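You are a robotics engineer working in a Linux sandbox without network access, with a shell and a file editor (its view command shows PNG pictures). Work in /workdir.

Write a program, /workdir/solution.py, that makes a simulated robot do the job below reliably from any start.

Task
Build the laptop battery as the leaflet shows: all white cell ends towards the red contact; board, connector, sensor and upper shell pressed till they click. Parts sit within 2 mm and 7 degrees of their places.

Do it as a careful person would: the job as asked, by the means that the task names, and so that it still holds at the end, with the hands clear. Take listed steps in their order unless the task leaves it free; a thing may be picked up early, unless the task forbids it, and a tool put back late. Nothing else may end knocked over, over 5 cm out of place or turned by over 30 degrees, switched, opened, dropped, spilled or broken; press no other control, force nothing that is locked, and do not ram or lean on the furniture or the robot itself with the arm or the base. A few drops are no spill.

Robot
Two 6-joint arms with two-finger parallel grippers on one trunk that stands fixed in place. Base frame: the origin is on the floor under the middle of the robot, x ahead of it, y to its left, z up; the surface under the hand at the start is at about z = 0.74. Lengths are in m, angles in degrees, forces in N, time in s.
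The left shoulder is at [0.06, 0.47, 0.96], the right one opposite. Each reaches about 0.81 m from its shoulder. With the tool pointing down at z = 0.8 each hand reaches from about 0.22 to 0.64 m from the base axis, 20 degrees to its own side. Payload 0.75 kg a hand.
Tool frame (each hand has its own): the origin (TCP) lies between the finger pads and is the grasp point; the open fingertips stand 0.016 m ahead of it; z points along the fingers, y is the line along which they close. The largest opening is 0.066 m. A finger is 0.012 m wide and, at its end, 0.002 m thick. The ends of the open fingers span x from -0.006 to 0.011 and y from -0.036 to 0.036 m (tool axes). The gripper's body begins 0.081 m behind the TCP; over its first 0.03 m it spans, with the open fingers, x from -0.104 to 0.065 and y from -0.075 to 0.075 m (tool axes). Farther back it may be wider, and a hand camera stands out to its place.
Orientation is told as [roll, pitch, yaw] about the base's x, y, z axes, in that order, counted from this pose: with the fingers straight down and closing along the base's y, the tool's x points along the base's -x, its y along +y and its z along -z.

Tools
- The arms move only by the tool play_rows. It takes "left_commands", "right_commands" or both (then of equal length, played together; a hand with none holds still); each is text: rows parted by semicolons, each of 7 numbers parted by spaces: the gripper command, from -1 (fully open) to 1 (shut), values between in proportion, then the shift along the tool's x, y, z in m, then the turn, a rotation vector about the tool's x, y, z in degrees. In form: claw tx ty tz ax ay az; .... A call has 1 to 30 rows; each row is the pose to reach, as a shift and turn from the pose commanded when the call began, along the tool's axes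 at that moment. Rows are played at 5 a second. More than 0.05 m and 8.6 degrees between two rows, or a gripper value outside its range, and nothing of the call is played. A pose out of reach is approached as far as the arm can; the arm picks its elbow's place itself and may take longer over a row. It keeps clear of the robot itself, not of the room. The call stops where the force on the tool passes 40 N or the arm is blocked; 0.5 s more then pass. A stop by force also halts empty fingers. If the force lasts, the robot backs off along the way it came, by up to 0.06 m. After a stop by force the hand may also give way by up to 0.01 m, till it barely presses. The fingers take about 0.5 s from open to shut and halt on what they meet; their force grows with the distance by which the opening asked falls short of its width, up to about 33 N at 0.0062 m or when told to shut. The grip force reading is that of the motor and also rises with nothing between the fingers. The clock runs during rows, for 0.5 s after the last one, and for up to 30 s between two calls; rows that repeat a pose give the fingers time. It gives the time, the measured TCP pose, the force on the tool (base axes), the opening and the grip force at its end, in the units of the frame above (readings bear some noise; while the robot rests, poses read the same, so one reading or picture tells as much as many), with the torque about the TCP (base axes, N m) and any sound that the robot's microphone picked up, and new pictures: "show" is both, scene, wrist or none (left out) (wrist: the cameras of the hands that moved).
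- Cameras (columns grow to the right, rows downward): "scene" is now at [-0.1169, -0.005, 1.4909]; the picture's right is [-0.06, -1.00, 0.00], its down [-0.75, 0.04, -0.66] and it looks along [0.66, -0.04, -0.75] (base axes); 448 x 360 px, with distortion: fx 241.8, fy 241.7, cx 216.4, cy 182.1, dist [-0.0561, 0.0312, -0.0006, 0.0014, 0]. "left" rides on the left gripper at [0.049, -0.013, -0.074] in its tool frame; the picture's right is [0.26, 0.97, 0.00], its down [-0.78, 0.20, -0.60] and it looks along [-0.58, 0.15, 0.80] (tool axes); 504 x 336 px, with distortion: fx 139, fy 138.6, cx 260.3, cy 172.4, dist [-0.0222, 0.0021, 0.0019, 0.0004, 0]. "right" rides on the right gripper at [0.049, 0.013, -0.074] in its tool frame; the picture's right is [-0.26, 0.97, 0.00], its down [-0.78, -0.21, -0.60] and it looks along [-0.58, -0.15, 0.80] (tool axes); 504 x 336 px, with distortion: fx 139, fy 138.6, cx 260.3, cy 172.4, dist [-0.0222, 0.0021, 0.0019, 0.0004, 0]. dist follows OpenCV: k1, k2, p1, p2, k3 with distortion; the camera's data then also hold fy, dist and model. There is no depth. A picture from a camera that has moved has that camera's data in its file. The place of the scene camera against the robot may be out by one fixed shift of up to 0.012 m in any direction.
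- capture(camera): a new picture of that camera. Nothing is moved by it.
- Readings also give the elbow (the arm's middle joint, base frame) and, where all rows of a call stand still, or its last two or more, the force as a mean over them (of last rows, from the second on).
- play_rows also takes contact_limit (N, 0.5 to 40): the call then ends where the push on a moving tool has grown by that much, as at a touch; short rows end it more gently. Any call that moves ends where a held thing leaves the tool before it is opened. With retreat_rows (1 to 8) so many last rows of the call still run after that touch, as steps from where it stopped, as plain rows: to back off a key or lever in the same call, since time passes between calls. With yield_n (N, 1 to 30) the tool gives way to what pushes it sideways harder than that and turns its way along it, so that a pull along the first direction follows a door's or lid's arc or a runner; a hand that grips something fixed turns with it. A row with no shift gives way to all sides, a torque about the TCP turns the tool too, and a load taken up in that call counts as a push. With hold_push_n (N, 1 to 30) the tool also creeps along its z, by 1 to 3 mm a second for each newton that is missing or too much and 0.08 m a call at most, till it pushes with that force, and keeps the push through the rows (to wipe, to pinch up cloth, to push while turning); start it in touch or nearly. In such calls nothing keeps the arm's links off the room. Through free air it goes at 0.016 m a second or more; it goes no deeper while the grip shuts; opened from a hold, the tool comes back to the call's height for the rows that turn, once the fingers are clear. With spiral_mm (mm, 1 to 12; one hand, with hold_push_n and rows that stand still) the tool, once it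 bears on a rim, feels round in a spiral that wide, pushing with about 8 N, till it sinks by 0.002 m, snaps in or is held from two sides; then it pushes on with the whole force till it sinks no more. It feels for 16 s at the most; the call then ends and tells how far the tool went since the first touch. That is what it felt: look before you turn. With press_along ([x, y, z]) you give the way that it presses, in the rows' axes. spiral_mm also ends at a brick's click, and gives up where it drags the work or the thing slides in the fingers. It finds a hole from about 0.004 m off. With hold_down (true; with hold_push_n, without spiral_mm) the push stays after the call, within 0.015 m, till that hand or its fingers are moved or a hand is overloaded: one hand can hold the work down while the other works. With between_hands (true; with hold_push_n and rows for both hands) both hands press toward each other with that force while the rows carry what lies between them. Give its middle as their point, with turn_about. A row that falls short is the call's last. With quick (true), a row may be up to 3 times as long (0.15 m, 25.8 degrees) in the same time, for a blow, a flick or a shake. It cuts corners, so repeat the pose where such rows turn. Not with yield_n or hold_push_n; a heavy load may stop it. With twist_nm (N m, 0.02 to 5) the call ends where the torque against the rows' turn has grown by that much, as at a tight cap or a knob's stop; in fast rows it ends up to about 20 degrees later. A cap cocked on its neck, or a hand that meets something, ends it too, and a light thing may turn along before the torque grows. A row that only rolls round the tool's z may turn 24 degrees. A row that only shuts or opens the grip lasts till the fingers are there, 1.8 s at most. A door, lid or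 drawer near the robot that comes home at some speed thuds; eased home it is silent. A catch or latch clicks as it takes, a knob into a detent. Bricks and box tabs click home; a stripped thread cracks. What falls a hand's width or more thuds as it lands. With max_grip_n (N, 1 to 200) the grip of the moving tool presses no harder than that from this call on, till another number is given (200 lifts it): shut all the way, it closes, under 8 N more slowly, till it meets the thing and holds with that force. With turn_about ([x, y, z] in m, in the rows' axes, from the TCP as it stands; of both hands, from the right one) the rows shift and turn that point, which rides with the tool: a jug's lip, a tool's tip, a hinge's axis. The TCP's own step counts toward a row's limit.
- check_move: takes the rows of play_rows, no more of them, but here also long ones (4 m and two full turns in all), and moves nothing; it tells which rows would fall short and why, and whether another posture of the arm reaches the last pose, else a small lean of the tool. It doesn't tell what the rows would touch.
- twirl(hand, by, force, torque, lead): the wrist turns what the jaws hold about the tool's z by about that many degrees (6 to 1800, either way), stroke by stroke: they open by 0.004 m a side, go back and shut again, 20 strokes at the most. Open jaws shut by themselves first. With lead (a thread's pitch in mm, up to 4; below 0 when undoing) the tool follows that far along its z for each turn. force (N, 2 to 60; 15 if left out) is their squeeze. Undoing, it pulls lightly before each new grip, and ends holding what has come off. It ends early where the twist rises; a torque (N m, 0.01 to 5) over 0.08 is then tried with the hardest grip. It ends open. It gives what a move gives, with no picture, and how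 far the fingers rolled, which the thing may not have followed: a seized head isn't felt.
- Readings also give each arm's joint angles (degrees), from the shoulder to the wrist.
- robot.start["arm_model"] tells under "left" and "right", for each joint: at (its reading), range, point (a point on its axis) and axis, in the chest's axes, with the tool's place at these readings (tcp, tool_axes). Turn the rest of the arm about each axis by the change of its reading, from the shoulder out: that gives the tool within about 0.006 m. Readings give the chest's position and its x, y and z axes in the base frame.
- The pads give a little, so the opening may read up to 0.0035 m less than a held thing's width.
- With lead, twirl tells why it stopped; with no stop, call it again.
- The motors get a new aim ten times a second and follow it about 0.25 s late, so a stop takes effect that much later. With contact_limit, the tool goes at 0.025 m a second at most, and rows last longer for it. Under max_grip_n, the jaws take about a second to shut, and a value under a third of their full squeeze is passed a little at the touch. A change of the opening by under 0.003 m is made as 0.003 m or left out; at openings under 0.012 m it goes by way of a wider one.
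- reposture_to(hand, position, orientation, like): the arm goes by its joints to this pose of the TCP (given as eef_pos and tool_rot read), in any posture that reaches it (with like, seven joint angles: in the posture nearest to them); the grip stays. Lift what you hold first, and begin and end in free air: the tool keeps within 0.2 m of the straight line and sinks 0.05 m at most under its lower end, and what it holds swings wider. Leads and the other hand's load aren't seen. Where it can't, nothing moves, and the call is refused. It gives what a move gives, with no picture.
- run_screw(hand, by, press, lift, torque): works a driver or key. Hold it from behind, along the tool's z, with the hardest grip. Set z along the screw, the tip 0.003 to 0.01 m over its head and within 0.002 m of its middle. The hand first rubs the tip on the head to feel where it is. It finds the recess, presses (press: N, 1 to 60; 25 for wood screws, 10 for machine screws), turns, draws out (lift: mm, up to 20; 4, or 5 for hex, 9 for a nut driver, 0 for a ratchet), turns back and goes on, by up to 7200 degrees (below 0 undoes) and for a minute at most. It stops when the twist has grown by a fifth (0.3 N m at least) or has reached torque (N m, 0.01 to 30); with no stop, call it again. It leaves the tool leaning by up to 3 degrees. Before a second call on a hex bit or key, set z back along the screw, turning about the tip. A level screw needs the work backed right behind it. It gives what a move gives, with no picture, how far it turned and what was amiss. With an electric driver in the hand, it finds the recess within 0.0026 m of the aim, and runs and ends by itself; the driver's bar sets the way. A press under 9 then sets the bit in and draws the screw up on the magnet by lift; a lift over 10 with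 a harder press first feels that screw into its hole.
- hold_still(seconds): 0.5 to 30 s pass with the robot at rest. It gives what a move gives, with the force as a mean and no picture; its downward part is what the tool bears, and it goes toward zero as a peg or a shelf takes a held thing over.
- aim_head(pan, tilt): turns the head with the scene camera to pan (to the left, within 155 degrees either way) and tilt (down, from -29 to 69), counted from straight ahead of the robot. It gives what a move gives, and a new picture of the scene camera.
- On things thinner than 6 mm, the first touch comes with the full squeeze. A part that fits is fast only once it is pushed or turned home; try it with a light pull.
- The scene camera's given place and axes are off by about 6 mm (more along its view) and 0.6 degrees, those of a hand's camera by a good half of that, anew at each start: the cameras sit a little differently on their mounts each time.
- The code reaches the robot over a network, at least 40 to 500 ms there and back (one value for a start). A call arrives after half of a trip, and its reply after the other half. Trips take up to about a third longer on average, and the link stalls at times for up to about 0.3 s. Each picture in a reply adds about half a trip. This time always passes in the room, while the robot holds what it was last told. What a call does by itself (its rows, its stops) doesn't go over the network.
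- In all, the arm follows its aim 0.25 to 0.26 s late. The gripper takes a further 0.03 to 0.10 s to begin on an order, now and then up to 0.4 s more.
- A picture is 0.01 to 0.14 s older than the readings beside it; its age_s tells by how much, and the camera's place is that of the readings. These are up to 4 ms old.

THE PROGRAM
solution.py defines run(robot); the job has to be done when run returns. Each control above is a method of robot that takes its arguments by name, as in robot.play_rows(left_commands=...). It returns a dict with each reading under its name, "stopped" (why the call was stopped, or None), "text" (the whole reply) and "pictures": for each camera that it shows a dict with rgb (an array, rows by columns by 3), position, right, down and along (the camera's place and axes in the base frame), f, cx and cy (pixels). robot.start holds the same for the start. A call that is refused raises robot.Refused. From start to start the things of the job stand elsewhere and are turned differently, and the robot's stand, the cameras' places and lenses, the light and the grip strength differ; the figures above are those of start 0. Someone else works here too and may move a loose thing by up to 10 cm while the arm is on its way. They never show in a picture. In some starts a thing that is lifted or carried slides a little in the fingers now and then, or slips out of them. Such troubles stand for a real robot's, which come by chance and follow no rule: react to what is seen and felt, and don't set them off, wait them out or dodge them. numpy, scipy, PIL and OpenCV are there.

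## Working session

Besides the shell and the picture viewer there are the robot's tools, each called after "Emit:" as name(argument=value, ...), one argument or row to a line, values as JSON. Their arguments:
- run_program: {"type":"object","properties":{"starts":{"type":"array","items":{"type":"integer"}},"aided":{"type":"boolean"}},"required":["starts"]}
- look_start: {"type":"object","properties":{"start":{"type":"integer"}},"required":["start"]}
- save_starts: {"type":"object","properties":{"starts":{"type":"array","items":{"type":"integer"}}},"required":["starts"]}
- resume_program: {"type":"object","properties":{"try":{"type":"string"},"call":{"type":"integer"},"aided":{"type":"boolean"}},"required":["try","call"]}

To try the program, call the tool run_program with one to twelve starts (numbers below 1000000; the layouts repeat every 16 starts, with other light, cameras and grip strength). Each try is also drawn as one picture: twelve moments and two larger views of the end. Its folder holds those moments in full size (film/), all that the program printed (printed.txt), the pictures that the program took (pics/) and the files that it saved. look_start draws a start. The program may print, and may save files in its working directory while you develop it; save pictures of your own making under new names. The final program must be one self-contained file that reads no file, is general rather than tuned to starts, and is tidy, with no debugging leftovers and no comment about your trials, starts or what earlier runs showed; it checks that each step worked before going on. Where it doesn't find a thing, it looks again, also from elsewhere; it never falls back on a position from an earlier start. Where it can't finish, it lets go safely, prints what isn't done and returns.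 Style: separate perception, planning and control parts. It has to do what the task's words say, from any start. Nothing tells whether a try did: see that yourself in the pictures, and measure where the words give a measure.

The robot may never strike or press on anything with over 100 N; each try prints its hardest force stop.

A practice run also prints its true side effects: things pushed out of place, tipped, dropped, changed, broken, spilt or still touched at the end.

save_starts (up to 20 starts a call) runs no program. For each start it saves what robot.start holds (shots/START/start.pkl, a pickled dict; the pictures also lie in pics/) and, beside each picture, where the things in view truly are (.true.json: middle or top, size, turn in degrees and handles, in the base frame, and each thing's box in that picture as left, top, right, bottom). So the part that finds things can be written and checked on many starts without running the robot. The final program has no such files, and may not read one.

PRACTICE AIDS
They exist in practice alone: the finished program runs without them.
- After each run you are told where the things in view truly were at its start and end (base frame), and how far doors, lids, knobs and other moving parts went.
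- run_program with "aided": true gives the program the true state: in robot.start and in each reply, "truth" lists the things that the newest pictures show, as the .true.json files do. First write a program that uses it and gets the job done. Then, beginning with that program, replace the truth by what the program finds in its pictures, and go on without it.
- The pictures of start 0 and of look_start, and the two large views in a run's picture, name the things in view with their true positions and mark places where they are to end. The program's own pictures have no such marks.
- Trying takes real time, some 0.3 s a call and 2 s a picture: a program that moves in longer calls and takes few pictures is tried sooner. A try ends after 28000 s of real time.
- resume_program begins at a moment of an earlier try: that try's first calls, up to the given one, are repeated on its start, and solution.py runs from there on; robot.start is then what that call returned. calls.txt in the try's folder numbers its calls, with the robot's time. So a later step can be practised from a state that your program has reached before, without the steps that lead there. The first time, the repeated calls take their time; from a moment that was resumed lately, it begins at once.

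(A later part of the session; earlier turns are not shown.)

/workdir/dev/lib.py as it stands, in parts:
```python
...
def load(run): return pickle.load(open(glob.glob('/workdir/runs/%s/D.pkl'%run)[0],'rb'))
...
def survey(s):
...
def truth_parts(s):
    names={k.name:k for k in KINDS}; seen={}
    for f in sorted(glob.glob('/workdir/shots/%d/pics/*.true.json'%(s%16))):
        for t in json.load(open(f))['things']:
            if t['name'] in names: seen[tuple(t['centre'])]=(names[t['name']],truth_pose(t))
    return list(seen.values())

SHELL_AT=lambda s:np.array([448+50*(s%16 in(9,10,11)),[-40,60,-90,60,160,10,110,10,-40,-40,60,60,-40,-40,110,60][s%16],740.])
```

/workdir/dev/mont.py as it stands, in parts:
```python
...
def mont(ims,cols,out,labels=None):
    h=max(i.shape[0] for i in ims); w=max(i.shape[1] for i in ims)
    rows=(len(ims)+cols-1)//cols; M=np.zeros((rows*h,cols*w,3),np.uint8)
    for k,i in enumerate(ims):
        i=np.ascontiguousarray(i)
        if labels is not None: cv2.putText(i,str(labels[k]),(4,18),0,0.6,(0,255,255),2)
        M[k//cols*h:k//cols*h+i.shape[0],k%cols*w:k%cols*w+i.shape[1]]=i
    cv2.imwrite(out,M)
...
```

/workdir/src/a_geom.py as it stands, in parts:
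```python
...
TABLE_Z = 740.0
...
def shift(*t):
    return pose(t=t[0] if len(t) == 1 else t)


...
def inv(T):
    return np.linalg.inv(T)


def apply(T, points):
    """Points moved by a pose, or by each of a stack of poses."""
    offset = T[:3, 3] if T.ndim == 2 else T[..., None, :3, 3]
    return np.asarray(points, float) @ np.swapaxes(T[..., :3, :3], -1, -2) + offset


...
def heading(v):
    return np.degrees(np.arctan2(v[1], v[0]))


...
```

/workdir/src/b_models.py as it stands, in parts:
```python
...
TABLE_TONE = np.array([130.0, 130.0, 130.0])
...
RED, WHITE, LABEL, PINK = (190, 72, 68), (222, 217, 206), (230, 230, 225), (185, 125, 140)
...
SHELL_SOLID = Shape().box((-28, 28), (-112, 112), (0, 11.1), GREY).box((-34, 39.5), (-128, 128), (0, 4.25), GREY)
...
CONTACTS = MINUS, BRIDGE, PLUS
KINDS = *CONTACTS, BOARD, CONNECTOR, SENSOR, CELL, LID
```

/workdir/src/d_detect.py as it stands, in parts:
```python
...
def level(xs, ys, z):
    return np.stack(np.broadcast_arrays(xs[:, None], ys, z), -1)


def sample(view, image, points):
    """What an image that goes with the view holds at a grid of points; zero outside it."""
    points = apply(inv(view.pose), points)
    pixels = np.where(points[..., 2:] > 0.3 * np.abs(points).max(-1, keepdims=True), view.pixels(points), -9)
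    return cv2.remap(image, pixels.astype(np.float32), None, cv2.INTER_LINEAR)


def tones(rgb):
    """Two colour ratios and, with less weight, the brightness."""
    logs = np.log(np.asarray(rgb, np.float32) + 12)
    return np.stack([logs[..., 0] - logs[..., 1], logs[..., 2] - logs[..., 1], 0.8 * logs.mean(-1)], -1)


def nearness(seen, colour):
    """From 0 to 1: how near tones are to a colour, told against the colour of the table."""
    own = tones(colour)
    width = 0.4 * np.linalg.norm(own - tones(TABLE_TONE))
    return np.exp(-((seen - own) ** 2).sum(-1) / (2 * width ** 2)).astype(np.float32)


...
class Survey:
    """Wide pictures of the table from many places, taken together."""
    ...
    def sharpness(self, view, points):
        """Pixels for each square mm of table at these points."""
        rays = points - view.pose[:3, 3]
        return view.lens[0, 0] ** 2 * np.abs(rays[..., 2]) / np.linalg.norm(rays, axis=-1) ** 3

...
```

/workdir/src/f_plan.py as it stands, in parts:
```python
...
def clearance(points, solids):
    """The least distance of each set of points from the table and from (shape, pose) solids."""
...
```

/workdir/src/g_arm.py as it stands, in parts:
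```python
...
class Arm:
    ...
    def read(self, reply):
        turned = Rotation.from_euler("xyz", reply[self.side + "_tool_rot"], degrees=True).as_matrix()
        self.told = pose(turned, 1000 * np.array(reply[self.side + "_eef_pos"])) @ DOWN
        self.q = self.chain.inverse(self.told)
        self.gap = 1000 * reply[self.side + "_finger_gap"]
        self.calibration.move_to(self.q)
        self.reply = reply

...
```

```bash
cd /workdir && cat dev/e6.py dev/xj.py dev/trace.py dev/lib.py dev/det1.py dev/build dev/py dev/save dev/fits.py
```

```text
def parked(arm): return pointing([300,380*arm.sign,1010],-30*arm.sign)
def travel(P,arm,goal,**how): return arm.run(P.route(arm,goal),**how)
def sights(P,arm):
    chance, centre = np.random.default_rng(0), P.bench.shell[:3, 3]
    tools = np.array([pointing(centre + (x, arm.sign * y, z), *angles) for x, y, z, *angles in
                      chance.uniform((-90, 0, 55, -180, 0, -180), (30, 170, 90, 180, 30, 180), (2000, 6))])
    tools = tools[np.isfinite(P.stand_cost(arm, tools, OPEN))]
    seen = apply(inv(tools) @ P.bench.shell, [(x, y, 10) for x in (-25, 25) for y in np.linspace(-110, 110, 12)])
    seen = ((abs(seen[..., 0] - 57) < 53) & (abs(seen[..., 1]) < 130)).sum(1)
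    tools = tools[seen >= np.percentile(seen, 70)]
    q = arm.calibration.posture(tools) * [2, 2, 1, 2, 2, 0.6]
    chosen = [abs(q[:, 3:] - [0, 140, 0]).sum(1).argmin()]
    for _ in range(4):
        chosen.append(np.linalg.norm(q[:, None] - q[chosen], axis=2).min(1).argmax())
    return tools[sorted(chosen, key=lambda k: q[k, 5])]
def run(robot):
    TR['robot']=robot; D=dict(views=[])
    B=Bench(); arms=[Arm(robot,'left'),Arm(robot,'right')]; P=Planner(B,arms)
    for a in arms: a.anchor(); travel(P,a,parked(a))
    r=robot.capture(camera='scene'); D['scene']=r['pictures']['scene']; D['truth']=truth_of(r)
    sc,B.shell=find_shell(View(D['scene'])); say('shell',sc,to_vector(B.shell)); D['shell']=B.shell
    for a in arms:
        views=[]
        for x,y in ((320,400),(480,400),(470,170),(320,90)):
            views.append(travel(P,a,pointing([x,y*a.sign,950]),show=True)); views[-1].pic=a.reply['pictures'][a.side]
        near=[]
        for k,T in enumerate(sights(P,a)):
            a.opening=(66,66,36,66,36)[k]; near.append(travel(P,a,T,show=True)); near[-1].pic=a.reply['pictures'][a.side]
        a.opening=66; travel(P,a,parked(a))
        calibrate_camera(a,near[:4])
        for k,v in enumerate(near): B.register(v,wide=k<3)
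        say('calib',a.side,a.calibration.x[:15])
        for v in views+near:
            a.place(v); D['views'].append(dict(pic=v.pic,side=a.side,q=v.q,gap=v.gap,tool=v.tool,pose=v.pose))
        D[a.side]=dict(x=a.calibration.x,P=a.calibration.P,mount=a.mount)
    pickle.dump(D,open('D.pkl','wb')); trace_end()
Y0=[-40,60,-90,60,160,10,110,10,-40,-90,60,60,-40,-40,110,60]
def start_no(): return int(os.getcwd().split('start')[-1].split('_')[0])
def parked(arm): return pointing([300,380*arm.sign,1030],-30*arm.sign)
def travel(P,arm,goal,**how): return arm.run(P.route(arm,goal),**how)
def calibrate(B,P,arm):
    rng=np.random.default_rng(0); c=B.shell[:3,3]; views=[]; chosen=[]
    cand=np.array([pointing(c+[rng.uniform(-50,30),arm.sign*rng.uniform(0,130),rng.uniform(55,90)],rng.uniform(-180,180),rng.uniform(0,30),rng.uniform(-180,180)) for _ in range(1500)])
    cand=cand[np.isfinite(P.stand_cost(arm,cand,OPEN))]
    pts=apply(B.shell,[(x,y,10) for x in(-25,25) for y in np.linspace(-110,110,12)])
    loc=apply(inv(cand),pts); seen=((loc[...,0]>5)&(loc[...,0]<110)&(abs(loc[...,1])<130)).sum(1); cand=cand[seen>=np.percentile(seen,65)]
    q=arm.calibration.posture(cand); idx=[int(np.argmin(abs(q[:,3:]-[0,70,0]).sum(1)))]
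    for k in range(4): idx.append(int(np.argmax(np.min([np.linalg.norm((q-q[i])*[2,2,1,2,2,.6],axis=1) for i in idx],0))))
    idx.sort(key=lambda i:q[i,5])
    for k,i in enumerate(idx):
        arm.opening=(66,66,36,66,36)[k]; v=travel(P,arm,cand[i],show=True); v.q=arm.q; views.append(v)
    calibrate_camera(arm,views[:4])
    qq=arm.q
    for k,v in enumerate(views):
        arm.q=v.q; arm.calibration.move_to(v.q); v.tool=arm.tool; v.pose=v.tool@arm.mount
        B.register(arm,v,wide=k<3)
    say('calib',arm.side,arm.calibration.x)
def setup(robot,sides):
    TR['robot']=robot
    B=Bench(); B.shell=shift(448,Y0[start_no()%16],TABLE_Z); arms=[Arm(robot,'left'),Arm(robot,'right')]; P=Planner(B,arms)
    names={k.name:k for k in KINDS}
    seen=[]
    for f in sorted(__import__('glob').glob('/workdir/shots/%d/pics/*.true.json'%(start_no()%16))):
        for t in __import__('json').load(open(f))['things']:
            if t['name'] in names and t['centre'] not in seen: seen.append(t['centre']); B.parts.append(Part(names[t['name']],truth_pose(t)))
    for a in arms: a.anchor(); travel(P,a,parked(a))
    for a in arms:
        if a.side in sides: calibrate(B,P,a); travel(P,a,parked(a)) if len(sides)>1 else None
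    return B,P,arms
def back(T,d): return T@shift(0,0,-d)
def snap(part,arm):
    h=inv(arm.tool)@part.lying; R=h[:3,:3]; k=np.argmax(abs(R[1])); a=R[:,k]*np.sign(R[1,k])
    if part.kind is CELL: a=unit(Y-R[:,1]*R[1,1])
    c=h[:3,3]; h=about(shift(c),to_vector(swing(a,Y)))@h; h[1,3]=0; return h
def pick(B,P,arm,part,i,alike=np.eye(4)):
    G=GRASPS[part.kind]; arm.opening=max(spread_for(G.widths[i]),30); goal=lambda:part.lying@alike@G.tools[i]
    v1=travel(P,arm,back(goal(),45),show=True); B.locate(part,[v1],[4,4,3,2,2,4])
    arm.opening=spread_for(G.widths[i]); v2=arm.move(back(goal(),14),show=True); B.locate(part,[v1,v2],[2,2,2,1.5,1.5,2])
    arm.settle(back(goal(),12),1.0); arm.move(goal(),5); arm.settle(goal(),1.0,tries=2); say('at grasp miss',arm.miss(goal()))
    arm.grip(0,4); say('gap',arm.gap,'force',arm.reply[arm.side+'_finger_force'],'miss',arm.miss(goal()))
    part.lying=part.lying@alike; part.in_hand=snap(part,arm); part.holder=arm
    v=arm.move(shift(0,0,25)@arm.tool,8,show=True); B.locate_held(part,v,[1,.3,1,2,3,1]); say('gap',arm.gap)
def where(B,part,place): return to_vector(inv(B.seat(place))@part.pose)
def place_costs(B,P,arm,part,place,tools,rise=2.5):
    return np.array([P.stand_cost(arm,shift(0,0,rise)@B.seat(place)@a@tools,13,part) for a in part.kind.alike])
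def plan_handover(B,P,giver,part,place):
    G=GRASPS[part.kind]; taker=P.other(giver)
    c1=P.stand_cost(giver,part.lying@G.tools,spread_for(G.widths),part)+G.costs
    c2=place_costs(B,P,taker,part,place,G.tools).min(0)+G.costs+np.where(G.widths>7,np.inf,0)
    tot=c1[:,None]+c2; best=None
    for n,k in enumerate(np.argsort(tot,None)[:150]):
        i,j=np.unravel_index(k,tot.shape)
        if not np.isfinite(tot[i,j]) or (best and tot[i,j]>best[0]): break
        room=P.hands_apart(G.tools[i],G.widths[i],G.tools[j],G.widths[j])
        if room>1 and (not best or tot[i,j]+3/room<best[0]) and P.meeting(giver,G.tools[i],G.tools[j]) is not None: best=(tot[i,j]+3/room,i,j,room)
    say('handover plan',best,c1.min(),c2.min()); return best[1:3]
def hand_over(B,P,part,j):
    giver=part.holder; taker=P.other(giver); G=GRASPS[part.kind]; M=P.meeting(giver,inv(part.in_hand),G.tools[j]); say('meeting',to_vector(M))
    v=travel(P,giver,M@inv(part.in_hand),show=True); B.locate_held(part,v,[1,.3,1,2,3,1])
    part.lying=part.pose; goal=lambda:part.lying@G.tools[j]; taker.opening=30
    travel(P,taker,back(goal(),70)); v1=taker.move(back(goal(),35),show=True); B.locate_offered(part,taker,[v1],[4,4,4,2,2,2])
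    taker.opening=spread_for(G.widths[j]); v2=taker.move(back(goal(),12),show=True); B.locate_offered(part,taker,[v1,v2],[2,2,2,1.5,1.5,1.5])
    taker.settle(back(goal(),10),1.0); taker.move(goal(),5); taker.settle(goal(),1.0,tries=3); say('take miss',taker.miss(goal()))
    taker.grip(0,4); say('gap',taker.gap,'miss',taker.miss(goal()))
    part.in_hand=snap(part,taker); part.holder=taker
    giver.grip(giver.gap+14); giver.move(back(giver.tool,50),15); travel(P,giver,parked(giver))
    B.locate_held(part,taker.grip(0,0,show=True),[1,.3,1,2,3,1]); say('gap',taker.gap)
def insert(B,P,part,place,e,rise,n=1):
    arm=part.holder; half=part.kind.half; S=B.seat(place); toe=shift(0,e*half[1],-half[2]); tilt=min(np.degrees(rise/2/half[1]),12); h=2*half[1]*np.radians(tilt)
    def at(t,along,across,depth): return S@shift(across,-e*along,RIM-FLOOR-depth)@toe@turn(X,-e*t)@inv(toe)@inv(part.in_hand)
    def pos():
        v=to_vector(inv(S@toe)@part.pose@toe); return np.array([-e*v[3],-e*v[1],v[0],RIM-FLOOR-v[2],v[4],v[5]])
    def rep(s): say('   %-8s'%s,pos(),arm.reply[arm.side+'_wrist_force'],'gap %.1f'%arm.gap)
    def see(v): B.register(arm,v); B.locate_held(part,v,[.7,.2,.7,1.5,2,.7])
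    see(travel(P,arm,at(tilt,2.5,0,-18),show=True))
    for k in range(n):
        see(arm.move(at(tilt,2.5,0,-4),5,show=True)); arm.settle(at(tilt,2.5,0,-3),[.8,.8,1.5],part.in_hand@toe,3); rep('hover')
        arm.move(at(tilt,2.5,0,h+1),2,free=False); rep('down')
        c=0
        for amp in (1.5,2.5,3.5):
            p=pos()
            if p[3]>h-1: break
            c-=.7*p[2]; d=p[3]+4
            arm.through([at(tilt,2.5,c+amp*w,d) for w in(.5,1,.5,0,-.5,-1,-.5,0)],free=False); rep('sweep')
        d=pos()[3]+3
        arm.through([at(tilt,a,0,d) for a in(1.5,.5,-.5,-1.5,-2.5)],free=False); rep('slide')
        arm.through([at(tilt*t,-2.5*t-.5*(1-t),0,d*t+7*(1-t)) for t in(.75,.5,.25,0)],free=False); rep('level')
        see(arm.grip(0,0,show=True)); rep('seen')
        if k<n-1: arm.move(at(0,0,0,-5),3,free=False)
    return at,rep
def let_go(B,part):
    arm=part.holder; arm.grip(13); part.lying=part.pose; part.holder=None
    v=arm.move(back(arm.tool,22),6,show=True); B.register(arm,v); B.locate(part,[v],[1,1,2,2,2,2])
def press(B,P,arm,part,place):
    say('before press',where(B,part,place)); arm.grip(0,3); top=lambda z:shift(0,0,z)@pose(arm.tool[:3,:3],apply(part.lying,[0,0,part.kind.half[2]]))@inv(TIP)
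    T=top(0); arm.move(shift(0,0,6)@T); arm.settle(shift(0,0,5)@T,[.7,.7,1.5],tries=4)
    for z in range(0,20,2):
        arm.move(shift(0,0,-z)@T,free=False); say('   press',z,apply(inv(B.shell),(arm.tool@TIP)[:3,3]),arm.reply[arm.side+'_wrist_force'])
        if arm.reply[arm.side+'_wrist_force'][2]>28: break
    arm.opening=30; v=arm.move(shift(0,0,25)@T,8,show=True); B.register(arm,v); part.lying=B.seat(place); B.locate(part,[v],[1,1,2,2,2,2]); say('after press',where(B,part,place))
import pickle, time, os
np.set_printoptions(suppress=True,linewidth=220,precision=2)
TR=dict(calls=[],fits=[],t0=time.time(),ims=[],n=0,verbose=True)
def trace_call(arm,free):
    TR['calls'].append((arm.side,arm.chain.inverse(arm.command),arm.q.copy(),arm.way.copy(),free,arm.reply['t'],np.r_[arm.reply[arm.side+'_wrist_force'],arm.reply[arm.side+'_wrist_torque']],arm.gap,arm.opening))
    txt=[l for l in arm.reply['text'].split('\n') if any(k in l for k in('sound','click','thud','crack','heard'))]
    if txt: say('SOUND',txt)
def say(*a):
    print('[%d]'%TR['robot']._n if 'robot' in TR else '',*a,flush=True)
def picture_of(view,bodies,others=(),label='',size=330,focus=None):
    o=Outline(view,bodies,others,400)
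    px=o.locate(o.edges(bodies))[0] if len(o.edge) else np.array([[0,0],[view.width,view.height]])
    lo,hi=px.min(0)-10,px.max(0)+10
    if focus is not None: lo,hi=focus[:2],focus[2:]
    c,h=(np.add(lo,hi))/2,max(np.subtract(hi,lo).max()/2,35); z=size/(2*h)
    M=np.array([[-z,0,size/2+z*c[0]],[0,-z,size/2+z*c[1]]])
    im=cv2.warpAffine(view.rgb.clip(0,255).astype(np.uint8)[:,:,::-1],M,(size,size),flags=cv2.INTER_CUBIC)
    im=((im/255.)**.7*255).astype(np.uint8)
    for u,v in px@M[:,:2].T+M[:,2]:
        if 0<=u<size-1 and 0<=v<size-1: im[int(v+.5),int(u+.5)]=(255,0,255)
    cv2.putText(im,label,(3,13),0,.42,(0,255,255),1)
    return im
def keep_image(im):
    os.makedirs('fit',exist_ok=True); cv2.imwrite('fit/%03d.jpg'%TR['n'],im,[cv2.IMWRITE_JPEG_QUALITY,92]); TR['n']+=1
def trace_fit(tag,fit):
    if not TR['verbose']: return
    view,place,others=fit.sights[-1]
    say(' fit',TR['n'],tag,'agr %.2f len %d'%(fit.agreement,fit.length),fit.x)
    keep_image(picture_of(view,place(fit.x),others,'%d %s %.2f'%(TR['n'],tag,fit.agreement)))
def trace_end():
    pickle.dump(TR['calls'],open('calls.pkl','wb')); say('real %.0f cpu %.0f'%(time.time()-TR['t0'],time.process_time()))
def truth_of(o):
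    t=o.get('truth',[]); return t['things'] if isinstance(t,dict) else t
def truth_pose(t):
    T=shift(np.array(t['centre'])*1000); n=t['name']
    if 'contact' in n: return T@turn(Z,t['yaw'])
    if n in('control board','connector','heat sensor'): return T@turn(Z,t['yaw']+270)@turn(Y,t['tilt'])
    return T@turn(Z,t['yaw']+90)@turn(X,0)
import glob,pickle,sys,time,os,json
sys.path.insert(0,'/workdir/dev')
for _f in sorted(glob.glob('/workdir/src/[a-z]_*.py')): exec(compile(open(_f).read(),_f,'exec'))
from mont import mont,bgr,zoom
np.set_printoptions(suppress=True,linewidth=200,precision=2)
if 'TABLE_TONE' not in globals(): TABLE_TONE=np.array([125.,132,138])
def overlay(view,bodies,others=(),crop=None,z=4,gamma=0.6,reach=400,col=(0,255,0)):
    o=Outline(view,bodies,others,reach)
    px=o.locate(o.edges(bodies))[0] if len(o.edge) else np.zeros((0,2))
    if crop is None:
        lo=np.maximum(px.min(0)-8,0).astype(int); hi=np.minimum(px.max(0)+8,[view.width,view.height]).astype(int); crop=(*lo,*hi)
    im=bgr({'rgb':view.rgb.clip(0,255).astype(np.uint8)},crop,z,False,gamma)
    for u,v in (px-crop[:2]+.5)*z:
        if 0<=u<im.shape[1] and 0<=v<im.shape[0]: im[int(v),int(u)]=col
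    return im
def load(run): return pickle.load(open(glob.glob('/workdir/runs/%s/D.pkl'%run)[0],'rb'))
def pic(d): return d['o']['pictures'][d['side']]
def trace_fit(*a): pass
def trace_call(*a): pass
def note(*a): pass
def survey(s):
    D=load('012_start%d'%s); views=[]
    for d in D['views']:
        v=View(d['pic']); v.pose,v.tool,v.gap,v.q,v.side=d['pose'],d['tool'],d['gap'],d['q'],d['side']; views.append(v)
    S=View(D['scene']); S.rgb*=table_gain(S,D['shell'])
    for vs in(views[:9],views[9:]):
        g=np.median([table_gain(v,D['shell']) for v in vs[:4]],0)
        for v in vs: v.rgb*=g
    return D,views,S
def truth_pose(t):
    T=shift(np.array(t['centre'])*1000); n=t['name']
    if 'contact' in n: return T@turn(Z,t['yaw'])
    if n in('control board','connector','heat sensor'): return T@turn(Z,t['yaw']+270)@turn(Y,t['tilt'])
    return T@turn(Z,t['yaw']+90)@turn(X,0)
def truth_parts(s):
    names={k.name:k for k in KINDS}; seen={}
    for f in sorted(glob.glob('/workdir/shots/%d/pics/*.true.json'%(s%16))):
        for t in json.load(open(f))['things']:
            if t['name'] in names: seen[tuple(t['centre'])]=(names[t['name']],truth_pose(t))
    return list(seen.values())

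SHELL_AT=lambda s:np.array([448+50*(s%16 in(9,10,11)),[-40,60,-90,60,160,10,110,10,-40,-40,60,60,-40,-40,110,60][s%16],740.])
from lib import *
for s in map(int,sys.argv[1:]):
    D,V,S=survey(s); off=D['shell'][:3,3]-SHELL_AT(s); t=time.time()
    sv=Survey(V+[S],[(SHELL_SOLID,D['shell'])]); tp=truth_parts(s); line=[]
    for k in KINDS:
        n=len(k.places); found=sv.find(k,n+4,k.rests); good=[];bad=[];err=[]
        for kk,T in tp:
            if kk is not k: continue
            d=[np.linalg.norm((F[:3,3]-off-T[:3,3])[:2]) for _,F in found]; i=int(np.argmin(d))
            if d[i]>15: err.append('MISS'); continue
            good.append(i); F=found[i][1]; a=wrap(heading(F[:3,1])-heading(T[:3,1]))
            if k in CONTACTS: a=wrap(2*a)/2
            if d[i]>6 or (abs(a)>10 and k not in(CONNECTOR,SENSOR)) or F[2,2]*(k in CONTACTS)<.5*(k in CONTACTS) or F[2,0]>.5: err.append('%.0f/%.0f/%d'%(d[i],a,F[2,0]))
        line.append('%s %.2f>%.2f%s'%(k.name[:5],min([found[i][0] for i in good]+[9]),max(f[0] for i,f in enumerate(found) if i not in good),err or ''))
    print(s,'%.0fs'%(time.time()-t),' | '.join(line),flush=True)
#!/bin/bash
cd /workdir; cat src/a_*.py src/[b-z]_*.py dev/trace.py "$@" > solution.py; python3 -m py_compile solution.py
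#!/bin/bash
cd /workdir; OMP_NUM_THREADS=1 OPENBLAS_NUM_THREADS=1 PYTHONPATH=/workdir/dev:$PYTHONPATH python3 "$@"
#!/bin/bash
cd /workdir; mkdir -p bak; d=bak/$(date +%d_%H%M)_$1; mkdir -p $d; cp -r src dev/*.py solution.py $d/
import sys,glob,cv2
from mont import mont
run=glob.glob('/workdir/runs/%s*/fit'%sys.argv[1])[0]
ids=[]
for a in sys.argv[2:]:
    if '-' in a: i,j=map(int,a.split('-')); ids+=range(i,j+1)
    else: ids.append(int(a))
ims=[cv2.imread('%s/%03d.jpg'%(run,i)) for i in ids]; ims=[i for i in ims if i is not None]
mont(ims,min(5,len(ims)),'v/a.png')
```

View /workdir/start0/pics/000_scene.png

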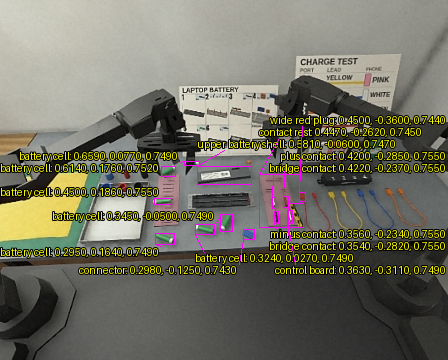

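```bash
cd /workdir && cat > dev/t.py <<'EOF'
from lib import *
for s in range(16):
    tp=truth_parts(s); print(s,'shell',SHELL_AT(s)[:2],' '.join('%s(%.0f,%.0f,%.0f)'%(k.name.split()[-1][:3] if k not in CONTACTS else k.name[:2],T[0,3],T[1,3],heading(T[:3,1])) for k,T in sorted(tp,key=lambda a:KINDS.index(a[0]))))
import json
names={}
for s in (0,5):
  seen=set()
  for f in sorted(glob.glob('/workdir/shots/%d/pics/*.true.json'%s)):
    for t in json.load(open(f))['things']:
        if (t['name'],tuple(t['centre'])) in seen or t['name'] in [k.name for k in KINDS]: continue
        seen.add((t['name'],tuple(t['centre']))); print(s,t['name'],t['centre'],t.get('size'),t.get('yaw'))
EOF
dev/py dev/t.py
```

```text
0 shell [448. -40.] mi(356,-234,-2) br(354,-282,-2) br(422,-237,-2) pl(420,-285,-2) boa(363,-311,-174) con(298,-125,-122) sen(658,-179,39) cel(295,164,65) cel(345,-50,-29) cel(450,186,-87) cel(659,77,86) cel(324,27,-110) cel(614,176,135) she(581,-60,96)
1 shell [448.  60.] mi(383,-114,-7) br(378,-162,-7) br(449,-122,-7) pl(443,-169,-7) boa(592,-121,-30) con(300,-188,-46) sen(283,4,-120) cel(362,9,156) cel(348,262,92) cel(652,174,76) cel(342,123,-165) cel(280,186,93) cel(300,281,-95) she(563,52,87)
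2 shell [448. -90.] mi(328,-295,1) br(330,-343,1) br(394,-293,1) pl(396,-341,1) boa(528,-418,120) con(631,-213,-105) sen(304,-48,49) cel(394,55,-1) cel(282,135,103) cel(361,-65,45) cel(628,-53,92) cel(340,-167,-28) cel(666,144,-64) she(533,-71,94)
3 shell [448.  60.] mi(373,-139,7) br(379,-187,7) br(439,-131,7) pl(444,-179,7) boa(638,-129,-87) con(291,-22,-45) sen(311,-214,-175) cel(288,158,-2) cel(287,200,9) cel(364,160,81) cel(301,98,142) cel(353,-4,-111) cel(591,201,-131) she(578,53,87)
4 shell [448. 160.] mi(382,-47,2) br(384,-95,2) br(448,-45,2) pl(450,-93,2) boa(501,-174,22) con(396,191,-84) sen(452,-16,162) cel(610,256,-31) cel(278,340,-117) cel(358,288,0) cel(595,343,-124) cel(583,48,73) cel(605,174,-16) she(316,140,-102)
5 shell [448.  10.] mi(361,-184,-1) br(360,-232,-1) br(427,-185,-1) pl(426,-233,-1) boa(344,-68,135) con(322,-261,171) sen(393,-142,67) cel(462,156,-6) cel(303,125,45) cel(638,151,58) cel(468,220,90) cel(324,24,-63) cel(658,283,-65) she(565,-16,106)
6 shell [448. 110.] mi(352,-71,-2) br(350,-119,-2) br(417,-73,-2) pl(416,-121,-2) boa(334,32,-33) con(571,247,-17) sen(502,-187,65) cel(312,343,-78) cel(483,254,174) cel(433,329,-88) cel(623,329,88) cel(304,116,129) cel(379,125,-66) she(549,103,92)
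7 shell [448.  10.] mi(301,-192,-3) br(299,-240,-3) br(367,-195,-3) pl(365,-243,-3) boa(331,-64,95) con(598,-253,-139) sen(512,-115,153) cel(332,126,167) cel(355,74,164) cel(428,220,-90) cel(460,151,-176) cel(298,246,-24) cel(626,199,-43) she(603,-14,91)
8 shell [448. -40.] mi(424,-251,3) br(427,-299,3) br(490,-248,3) pl(492,-296,3) boa(310,-278,168) con(328,-145,-117) sen(619,-171,-116) cel(335,210,-174) cel(311,-14,-23) cel(465,104,0) cel(338,116,-110) cel(287,70,-70) cel(623,219,-179) she(566,-20,-90)
9 shell [498. -40.] mi(406,-231,0) br(406,-279,0) br(472,-231,0) pl(472,-279,0) boa(658,-239,60) con(338,57,146) sen(398,-384,179) cel(372,184,90) cel(399,-36,58) cel(418,-136,116) cel(662,82,-174) cel(654,164,-49) cel(408,63,-18) she(661,-62,100)
10 shell [498.  60.] mi(412,-136,-2) br(410,-184,-2) br(478,-138,-2) pl(476,-186,-2) boa(339,-100,-86) con(351,-9,-1) sen(361,41,-45) cel(376,98,-159) cel(438,270,-90) cel(436,-35,-86) cel(388,153,13) cel(326,247,-129) cel(411,194,-6) she(630,49,92)
11 shell [498.  60.] mi(405,-115,-8) br(399,-162,-8) br(471,-124,-8) pl(464,-171,-8) boa(645,-131,-139) con(423,174,65) sen(355,-279,-1) cel(355,105,-178) cel(644,218,-27) cel(437,101,96) cel(331,295,-2) cel(400,-10,-56) cel(710,329,-84) she(592,62,88)
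12 shell [448. -40.] mi(340,-241,9) br(348,-289,9) br(405,-231,9) pl(413,-278,9) boa(359,-41,111) con(342,-195,46) sen(596,-219,26) cel(297,-8,-91) cel(274,142,100) cel(329,69,29) cel(673,179,23) cel(508,170,90) cel(453,116,-62) she(566,-26,79)
13 shell [448. -40.] mi(392,-208,-12) br(382,-255,-12) br(456,-221,-12) pl(447,-268,-12) boa(535,-208,127) con(611,-255,47) sen(384,-74,-68) cel(308,223,32) cel(409,126,152) cel(310,-64,-52) cel(374,-3,-79) cel(585,98,-1) cel(305,39,-44) she(563,-40,90)
14 shell [448. 110.] mi(328,-88,9) br(336,-135,9) br(393,-77,9) pl(401,-124,9) boa(507,-223,29) con(374,39,-47) cel(430,297,-81) cel(288,329,-155) cel(320,97,97) cel(286,164,14) cel(622,315,-135) cel(361,233,-100) she(578,119,78)
15 shell [448.  60.] mi(338,-130,2) br(340,-178,2) br(404,-127,2) pl(406,-175,2) boa(481,-281,-103) con(283,-25,5) sen(345,-61,100) cel(613,223,87) cel(348,14,143) cel(593,313,135) cel(339,125,75) cel(451,232,-141) cel(508,284,-81) she(554,60,-87)
0 contact rest [0.447, -0.262, 0.745] [0.11, 0.25, 0.011] -92.0
0 wide red plug [0.45, -0.36, 0.744] [0.017, 0.009, 0.043] -90.0
5 lower battery shell [0.448, 0.01, 0.746] [0.224, 0.056, 0.012] -90.0
5 cell rest [0.448, 0.22, 0.745] [0.09, 0.25, 0.01] -90.0
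```

```bash
cd /workdir && ls runs | tail -20; ls runs/012_start16; ls v | head -50; cat dev/mont.py
```

```text
008_start8
009_start1
009_start6
010_start0
010_start8
011_start1
011_start4
011_start6
012_start16
012_start17
012_start18
012_start19
012_start20
012_start21
012_start22
012_start23
012_start24
012_start25
012_start26
012_start27
D.pkl
calls.pkl
calls.txt
film
film.png
fit
pics
printed.txt
solution.py
a.png
b.png
c.png
m0.png
m1.png
m2.png
m3.png
import sys,pickle,cv2,numpy as np
def mont(ims,cols,out,labels=None):
    h=max(i.shape[0] for i in ims); w=max(i.shape[1] for i in ims)
    rows=(len(ims)+cols-1)//cols; M=np.zeros((rows*h,cols*w,3),np.uint8)
    for k,i in enumerate(ims):
        i=np.ascontiguousarray(i)
        if labels is not None: cv2.putText(i,str(labels[k]),(4,18),0,0.6,(0,255,255),2)
        M[k//cols*h:k//cols*h+i.shape[0],k%cols*w:k%cols*w+i.shape[1]]=i
    cv2.imwrite(out,M)
def bgr(p,crop=None,z=1,flip=True,gamma=1):
    im=p['rgb'][:,:,::-1]
    if gamma!=1: im=((im/255.)**gamma*255).astype(np.uint8)
    if crop: im=im[crop[1]:crop[3],crop[0]:crop[2]]
    if flip: im=im[::-1,::-1]
    return cv2.resize(np.ascontiguousarray(im),None,fx=z,fy=z,interpolation=cv2.INTER_CUBIC)
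def zoom(p,crop,z,gamma=0.6,grid=10):
    im=bgr(p,crop,z,False,gamma)
    for x in range((crop[0]//grid+1)*grid,crop[2],grid):
        X=int((x-crop[0]+.5)*z); cv2.line(im,(X,0),(X,6),(0,0,255),1); cv2.putText(im,str(x),(X-12,18),0,0.4,(0,0,255),1)
    for y in range((crop[1]//grid+1)*grid,crop[3],grid):
        Y=int((y-crop[1]+.5)*z); cv2.line(im,(0,Y),(6,Y),(0,0,255),1); cv2.putText(im,str(y),(8,Y+4),0,0.4,(0,0,255),1)
    return im
```

```bash
cd /workdir && cat > dev/t.py <<'EOF'
from lib import *
ims=[]
for s in (16,18,20,25):
    D,V,S=survey(s); sv=Survey(V+[S],[])
    pts=level(np.arange(800,200,-1.5),np.arange(600,-600,-1.5),TABLE_Z+3)
    tot=0;w=1e-6
    for v,free in zip(sv.views,sv.open):
        t=np.minimum(sv.sharpness(v,pts),0.3)**2*sample(v,free,pts); tot=tot+t[...,None]*sample(v,v.rgb,pts); w=w+t
    ims.append((tot/w[...,None]).clip(0,255).astype(np.uint8)[:,:,::-1])
mont(ims,2,'v/a.png',[16,18,20,25])
EOF
dev/py dev/t.py
```

```text
(no output)
```

View /workdir/v/a.png

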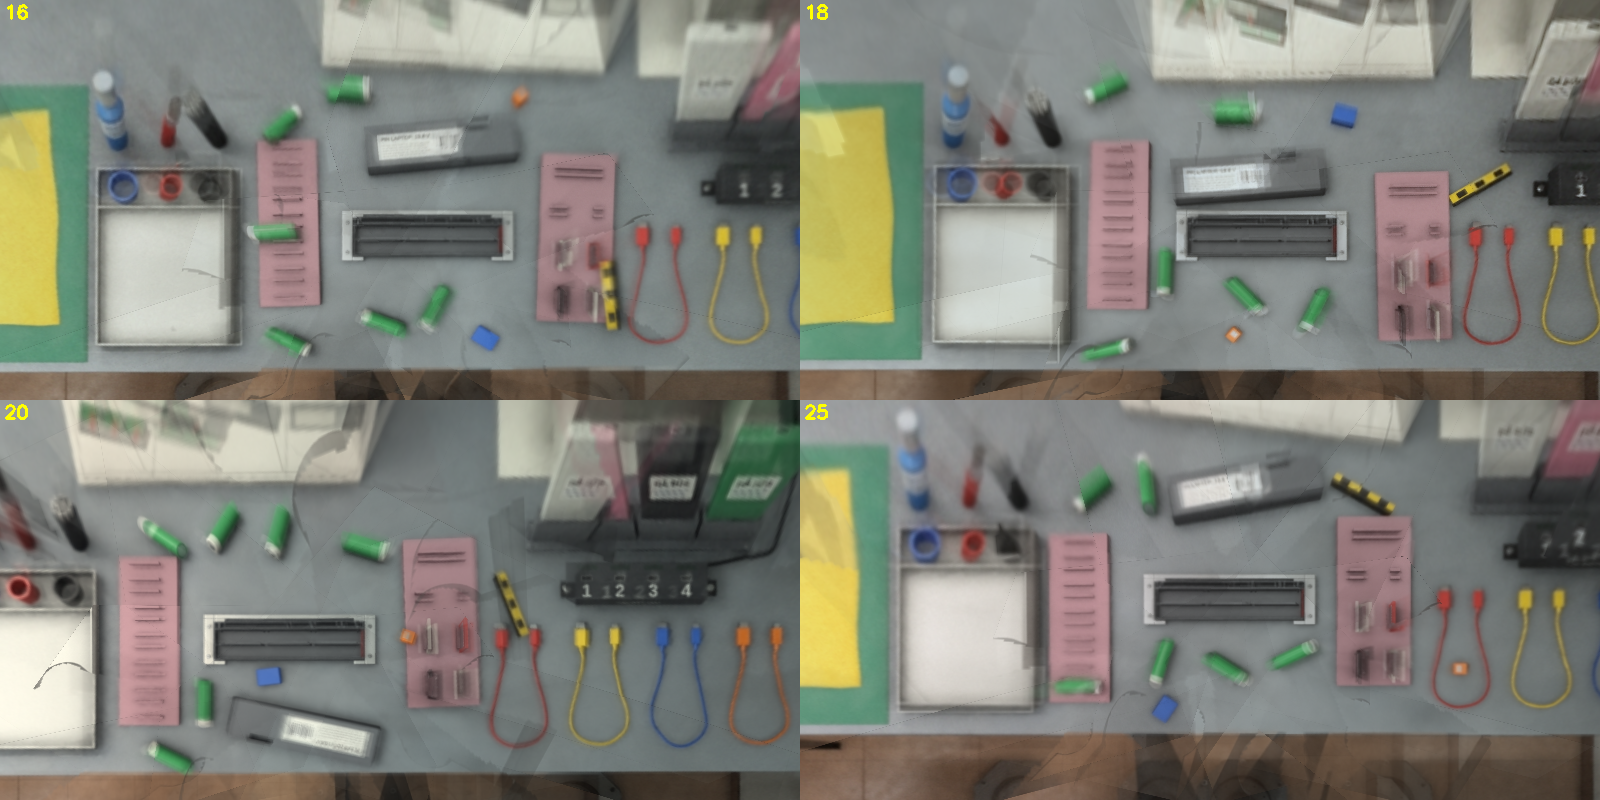

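```bash
cd /workdir && ls runs; for r in 009_start6 010_start0; do echo == $r; grep -v " fit " runs/$r/printed.txt | cut -c1-130 | head -48; done
```

```text
002_start1
003_start0
004_start2
005_start2
006_start2
007_start1
007_start6
007_start8
008_start1
008_start6
008_start8
009_start1
009_start6
010_start0
010_start8
011_start1
011_start4
011_start6
012_start16
012_start17
012_start18
012_start19
012_start20
012_start21
012_start22
012_start23
012_start24
012_start25
012_start26
012_start27
== 009_start6
sync right t 1.2 p [ 399.7 -220.7  996.9] lag [ 0.11 -0.21 -0.29 -0.12  0.13 -0.38] F [0.9 1.7 2.8] gap 66.0
STOP stopped in row 11 (right hand): the force on the tool passed its limit at 49 N (the readings are from after the stop); the co
left_eef_pos: [0.4578, 0.2589, 0.9724]
left_tool_rot: [0.4, 0.8, -0.2]
left_wrist_force: [0.8, -0.7, 0.0]
left_wrist_torque: [0.02, 0.0, -0.02]
left_finger_gap: 0.066
left_finger_force: 0.0
left_joint angles: [28.0, 19.9, 0.0, 79.7, 0.1, 81.4, 27.7]
left_elbow: [0.1998, 0.396, 1.2221]
right
STOP stopped in row 1 (right hand): the force on the tool passed its limit at 47 N (the readings are from after the stop); the com
left_eef_pos: [0.4578, 0.2589, 0.9724]
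left_tool_rot: [0.4, 0.8, -0.2]
left_wrist_force: [0.1, 0.3, -0.2]
left_wrist_torque: [-0.02, 0.01, -0.01]
left_finger_gap: 0.066
left_finger_force: 0.1
left_joint angles: [28.0, 19.9, 0.0, 79.7, 0.1, 81.4, 27.7]
left_elbow: [0.1998, 0.396, 1.2221]
rig
Traceback (most recent call last):
  File "solution.py", line 301, in run
    q=q+way*st*np.array([.5,1,1,.7,1,1]); A.play([A.ch.forward(q)])
                                          ~~~~~~^^^^^^^^^^^^^^^^^^^
  File "solution.py", line 265, in play
    o=s.r.play_rows(**{s.side+'_commands':rows},**kw); s.take(o); s.aim=c[-1].copy()
Refused: row 1 steps farther than a row can; nothing moved
== 010_start0
[13] calib right [ 0.49  0.24  0.16 -2.24  0.47 -2.1   1.54  3.97  1.72  0.46  0.12 -0.34  0.12 -0.08 -0.13 -0.07  0.   -0.51 -0.0
[13] grasp [   0.      0.      2.    127.28 -127.28    0.  ] 0.2088707356357906 [0.27 0.28]
[20] at grasp miss [1.2  0.44 0.39]
[21] gap 2.9 force 33.3 miss [ 1.83 -0.1   0.37]
[22] gap 2.9
[33] peck (0, 0) True [ 0.2  -0.22 11.88  0.   -0.03 -0.18]
[34]    z 9.5 [-0.71  0.54  9.85  0.21 -0.24  0.22] [-6.6, -5.1, 2.4]
[35]    z 7.5 [-0.61 -0.45  7.48  0.22  0.06  0.12] [-7.6, -7.0, 2.6]
[36]    z 5.5 [-0.12  0.2   5.38  0.12 -0.04  0.13] [-4.9, -4.9, 2.8]
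[37]    z 3.5 [ 0.29 -0.08  3.58  0.02 -0.04  0.14] [0.7, -0.5, 2.9]
[38]    seen [ 0.14 -0.57  3.28  0.38 -0.17  0.02]
[47] peck (0, 1) False [-1.18  0.79 11.03  0.15  0.04 -0.01]
[48]    z 9.5 [ 1.53  1.47  9.64 -0.26 -0.04 -0.19] [-2.2, -2.3, 2.7]
[49]    z 7.5 [ 1.74  1.71  8.83 -0.36 -0.14 -0.19] [4.9, 3.6, 7.9]
[50]    z 5.5 [ 1.89  1.77  8.84 -0.57 -0.23 -0.18] [-0.8, 0.2, 9.7]
[51]    z 3.5 [ 2.08  1.9   8.93 -0.57 -0.33 -0.18] [-7.4, -5.6, 9.3]
[52]    seen [ 1.86  1.86  9.28 -0.55 -0.35 -0.1 ]
[61] peck (0, -1) False [ 0.48 -0.27 11.05 -0.15 -0.17  0.08]
[62]    z 9.5 [ 0.99 -0.96  9.18 -0.13  0.12 -0.01] [-10.0, -7.8, 2.8]
[63]    z 7.5 [ 0.47 -0.66  6.77 -0.24 -0.08  0.01] [2.0, 1.8, 4.6]
[64]    z 5.5 [-1.01 -1.9   4.    0.08  0.3   0.01] [-8.8, -7.3, 2.2]
[65]    z 3.5 [ 0.22 -0.71  2.78 -0.13  0.11  0.02] [-6.0, -4.7, 2.6]
[66]    seen [ 0.63 -0.66  2.68 -0.19 -0.12 -0.06]
[75] peck (1, 0) False [-0.16  0.78 11.68 -0.1   0.2   0.39]
[76]    z 9.5 [ 0.25  0.8  10.55  0.09  0.09  0.09] [-8.3, -5.4, 2.1]
[77]    z 7.5 [ 0.68  1.28  9.34 -0.12 -0.11  0.  ] [1.5, 1.6, 4.1]
[78]    z 5.5 [ 0.79  1.43  9.24 -0.22 -0.2   0.01] [-3.2, -1.5, 8.8]
[79]    z 3.5 [ 3.06  3.28  9.23 -0.44 -0.29  0.  ] [-10.6, -9.0, 9.7]
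[80]    seen [ 2.72  3.41  9.24 -0.5  -0.36  0.17]
[85] peck (-1, 0) True [-0.98  0.02 11.06  0.02 -0.09  0.35]
[86]    z 9.5 [-1.41 -0.31  9.96  0.12  0.    0.15] [-9.2, -7.8, 4.1]
[87]    z 7.5 [-1.48 -1.2   5.78  0.33  0.29  0.06] [-7.1, -4.9, 3.9]
[88]    z 5.5 [-1.16 -0.96  5.78  0.22  0.19 -0.14] [10.4, 9.4, -4.5]
[89]    z 3.5 [-1.18 -0.6   1.57  0.12  0.08 -0.22] [2.3, 1.6, 3.2]
[90]    seen [-0.05 -0.5   1.16  0.28 -0.19 -0.15]
[99] peck (0, 2) False [ 0.27  2.63 10.61 -0.14 -0.03  0.26]
[100]    z 9.5 [-0.2   2.07  9.3   0.05  0.05 -0.04] [-3.9, -3.5, 4.0]
[101]    z 7.5 [ 0.24  2.33  9.01 -0.15 -0.04 -0.03] [4.3, 5.0, 10.9]
[102]    z 5.5 [ 0.76  2.87  9.21 -0.26 -0.13 -0.03] [2.6, 2.9, 11.4]
[103]    z 3.5 [ 1.08  3.01  9.2  -0.36 -0.23 -0.03] [-0.6, -1.6, 11.4]
[104]    seen [ 0.36  3.22  9.46 -0.56  0.13 -0.05]
[113] peck (2, 0) False [ 1.86 -0.82 10.8   0.05  0.2   0.22]
[114]    z 9.5 [ 2.83  0.2  10.88 -0.27 -0.09  0.03] [-2.9, -2.3, 2.7]
[115]    z 7.5 [ 3.22  0.6   9.68 -0.27 -0.09  0.03] [-3.5, -3.3, 3.8]
[116]    z 5.5 [ 3.35  0.57  9.45 -0.17 -0.3   0.13] [-1.4, -1.3, 6.8]
[117]    z 3.5 [ 3.67  0.91  9.34 -0.28 -0.39  0.14] [1.5, 0.5, 9.8]
[118]    seen [ 3.87  0.76  9.38 -0.28 -0.25  0.22]
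[121] peck (0, 0) True [ 0.24 -0.03 11.59  0.01 -0.07  0.2 ]
```

```bash
cd /workdir && python3 - <<'EOF'
import re
p='src/d_detect.py'; s=open(p).read()
s+='''
    def heights(self):
        """How high things may stand over the table. Space is free where several pictures
        look through it at bare table."""
        xs, ys, bare = Clutter.XS, Clutter.YS, []
        for seen, free in zip(self.tones, self.open):
            off = np.abs(seen - tones(TABLE_TONE))
            plain = (off[..., :2].max(-1) < 0.07) & (off[..., 2] < 0.22) | (nearness(seen, PINK) > 0.5)
            bare.append(cv2.erode(np.float32(plain), np.ones((3, 3))) * free)
        standing, heights = np.ones((len(xs), len(ys)), bool), np.zeros((len(xs), len(ys)), np.float32)
        for height in range(40, 170, 15):
            points = level(xs, ys, TABLE_Z + height)
            through = sum(sample(view, image, points) > 0.6 for view, image in zip(self.views, bare))
            standing = (cv2.dilate(np.uint8(standing), np.ones((3, 3))) > 0) & (through < 2)
            heights[standing] = height + 15
        return heights


class Clutter:
    """The heights of whatever stands on the table."""

    STEP = 6.0
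    XS, YS = np.arange(200, 800, STEP), np.arange(-600, 600, STEP)
'''
open(p,'w').write(s)
EOF
cat > dev/t.py <<'EOF'
from lib import *
ims=[]
for s in (16,18,20,25,27,22):
    D,V,S=survey(s); sv=Survey(V+[S],[]); t=time.time()
    H=sv.heights(); print(time.time()-t)
    im=cv2.applyColorMap((H[::-1,::-1]*1.4).astype(np.uint8),cv2.COLORMAP_JET); im=cv2.resize(im,None,fx=3,fy=3,interpolation=0)
    off=D['shell'][:3,3]-SHELL_AT(s)
    for k,T in truth_parts(s): cv2.circle(im,(int((600-T[1,3]-off[1])/2),int((800-T[0,3]-off[0])/2)),4,(255,255,255),-1)
    ims.append(im)
mont(ims,2,'v/a.png',[16,18,20,25,27,22])
EOF
dev/py dev/t.py
```

```text
0.6742844581604004
0.6161518096923828
0.6157445907592773
0.6572411060333252
0.6387460231781006
0.6438281536102295
```

View /workdir/v/a.png

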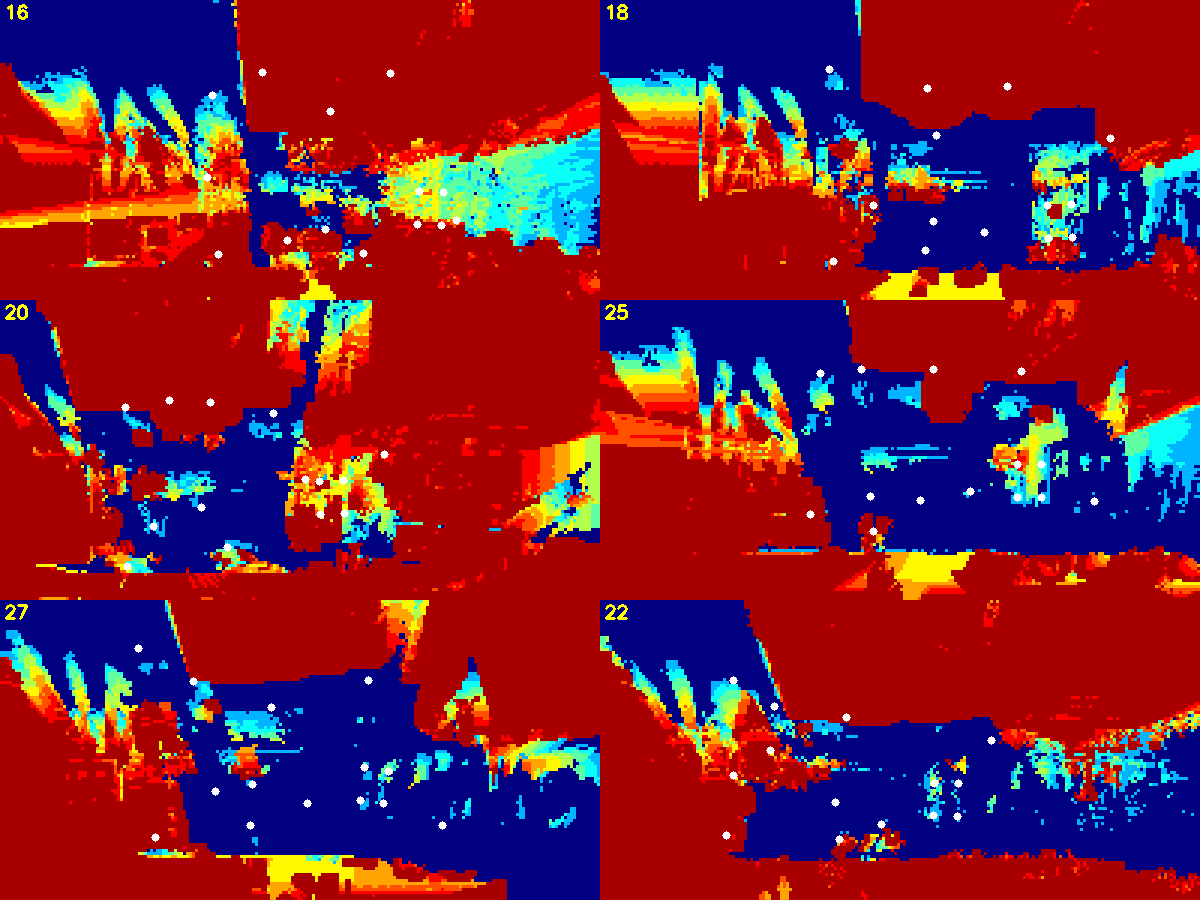

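```bash
cd /workdir && python3 - <<'EOF'
p='src/d_detect.py'; s=open(p).read()
i=s.index('    def heights(self):'); j=s.index('class Clutter')
s=s[:i]+'''    def bare(self):
        """For each picture, 1 where it shows the table or a rest."""
        for seen, free in zip(self.tones, self.open):
            off = np.abs(seen - tones(TABLE_TONE + 0))
            yield ((off[..., :2].max(-1) < 0.11) & (off[..., 2] < 0.25) | (nearness(seen, PINK) > 0.3)) * free

    def heights(self, parts):
        """How high other things may stand over the table. Space is free over bare table and
        where pictures look through it at bare table."""
        xs, ys, bare = Clutter.XS, Clutter.YS, list(self.bare())

        def clear(height):
            return sum(sample(view, image, level(xs, ys, TABLE_Z + height)) for view, image in zip(self.views, bare))

        seen = sum(sample(view, image, level(xs, ys, TABLE_Z + 3)) for view, image in zip(self.views, self.open))
        table = clear(3) > 0.3 * seen
        standing = ~table & (np.cumsum(table, 0) > 2)
        for shape, T in parts:
            standing &= shape.clearance(apply(inv(T), level(xs, ys, T[2, 3]))) > 20
        heights = np.zeros(table.shape, np.float32)
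        for height in range(30, 170, 15):
            standing &= cv2.erode(clear(height), np.ones((3, 3))) < 1.2
            heights[standing] = height + 15
        return heights


'''+s[j:]
open(p,'w').write(s)
EOF
cat > dev/t.py <<'EOF'
from lib import *
ims=[]
for s in (16,18,20,25,27,22):
    D,V,S=survey(s); sv=Survey(V+[S],[]); t=time.time(); off=D['shell'][:3,3]-SHELL_AT(s)
    H=sv.heights([(k.solid,shift(off)@T) for k,T in truth_parts(s)]+[(SHELL_SOLID,D['shell'])])
    im=cv2.applyColorMap((H[::-1,::-1]*1.4).astype(np.uint8),cv2.COLORMAP_JET); im=cv2.resize(im,None,fx=3,fy=3,interpolation=0)
    for k,T in truth_parts(s): cv2.circle(im,(int((600-T[1,3]-off[1])/2),int((800-T[0,3]-off[0])/2)),4,(255,255,255),-1)
    ims.append(im)
mont(ims,2,'v/a.png',[16,18,20,25,27,22])
EOF
dev/py dev/t.py
```

```text
(no output)
```

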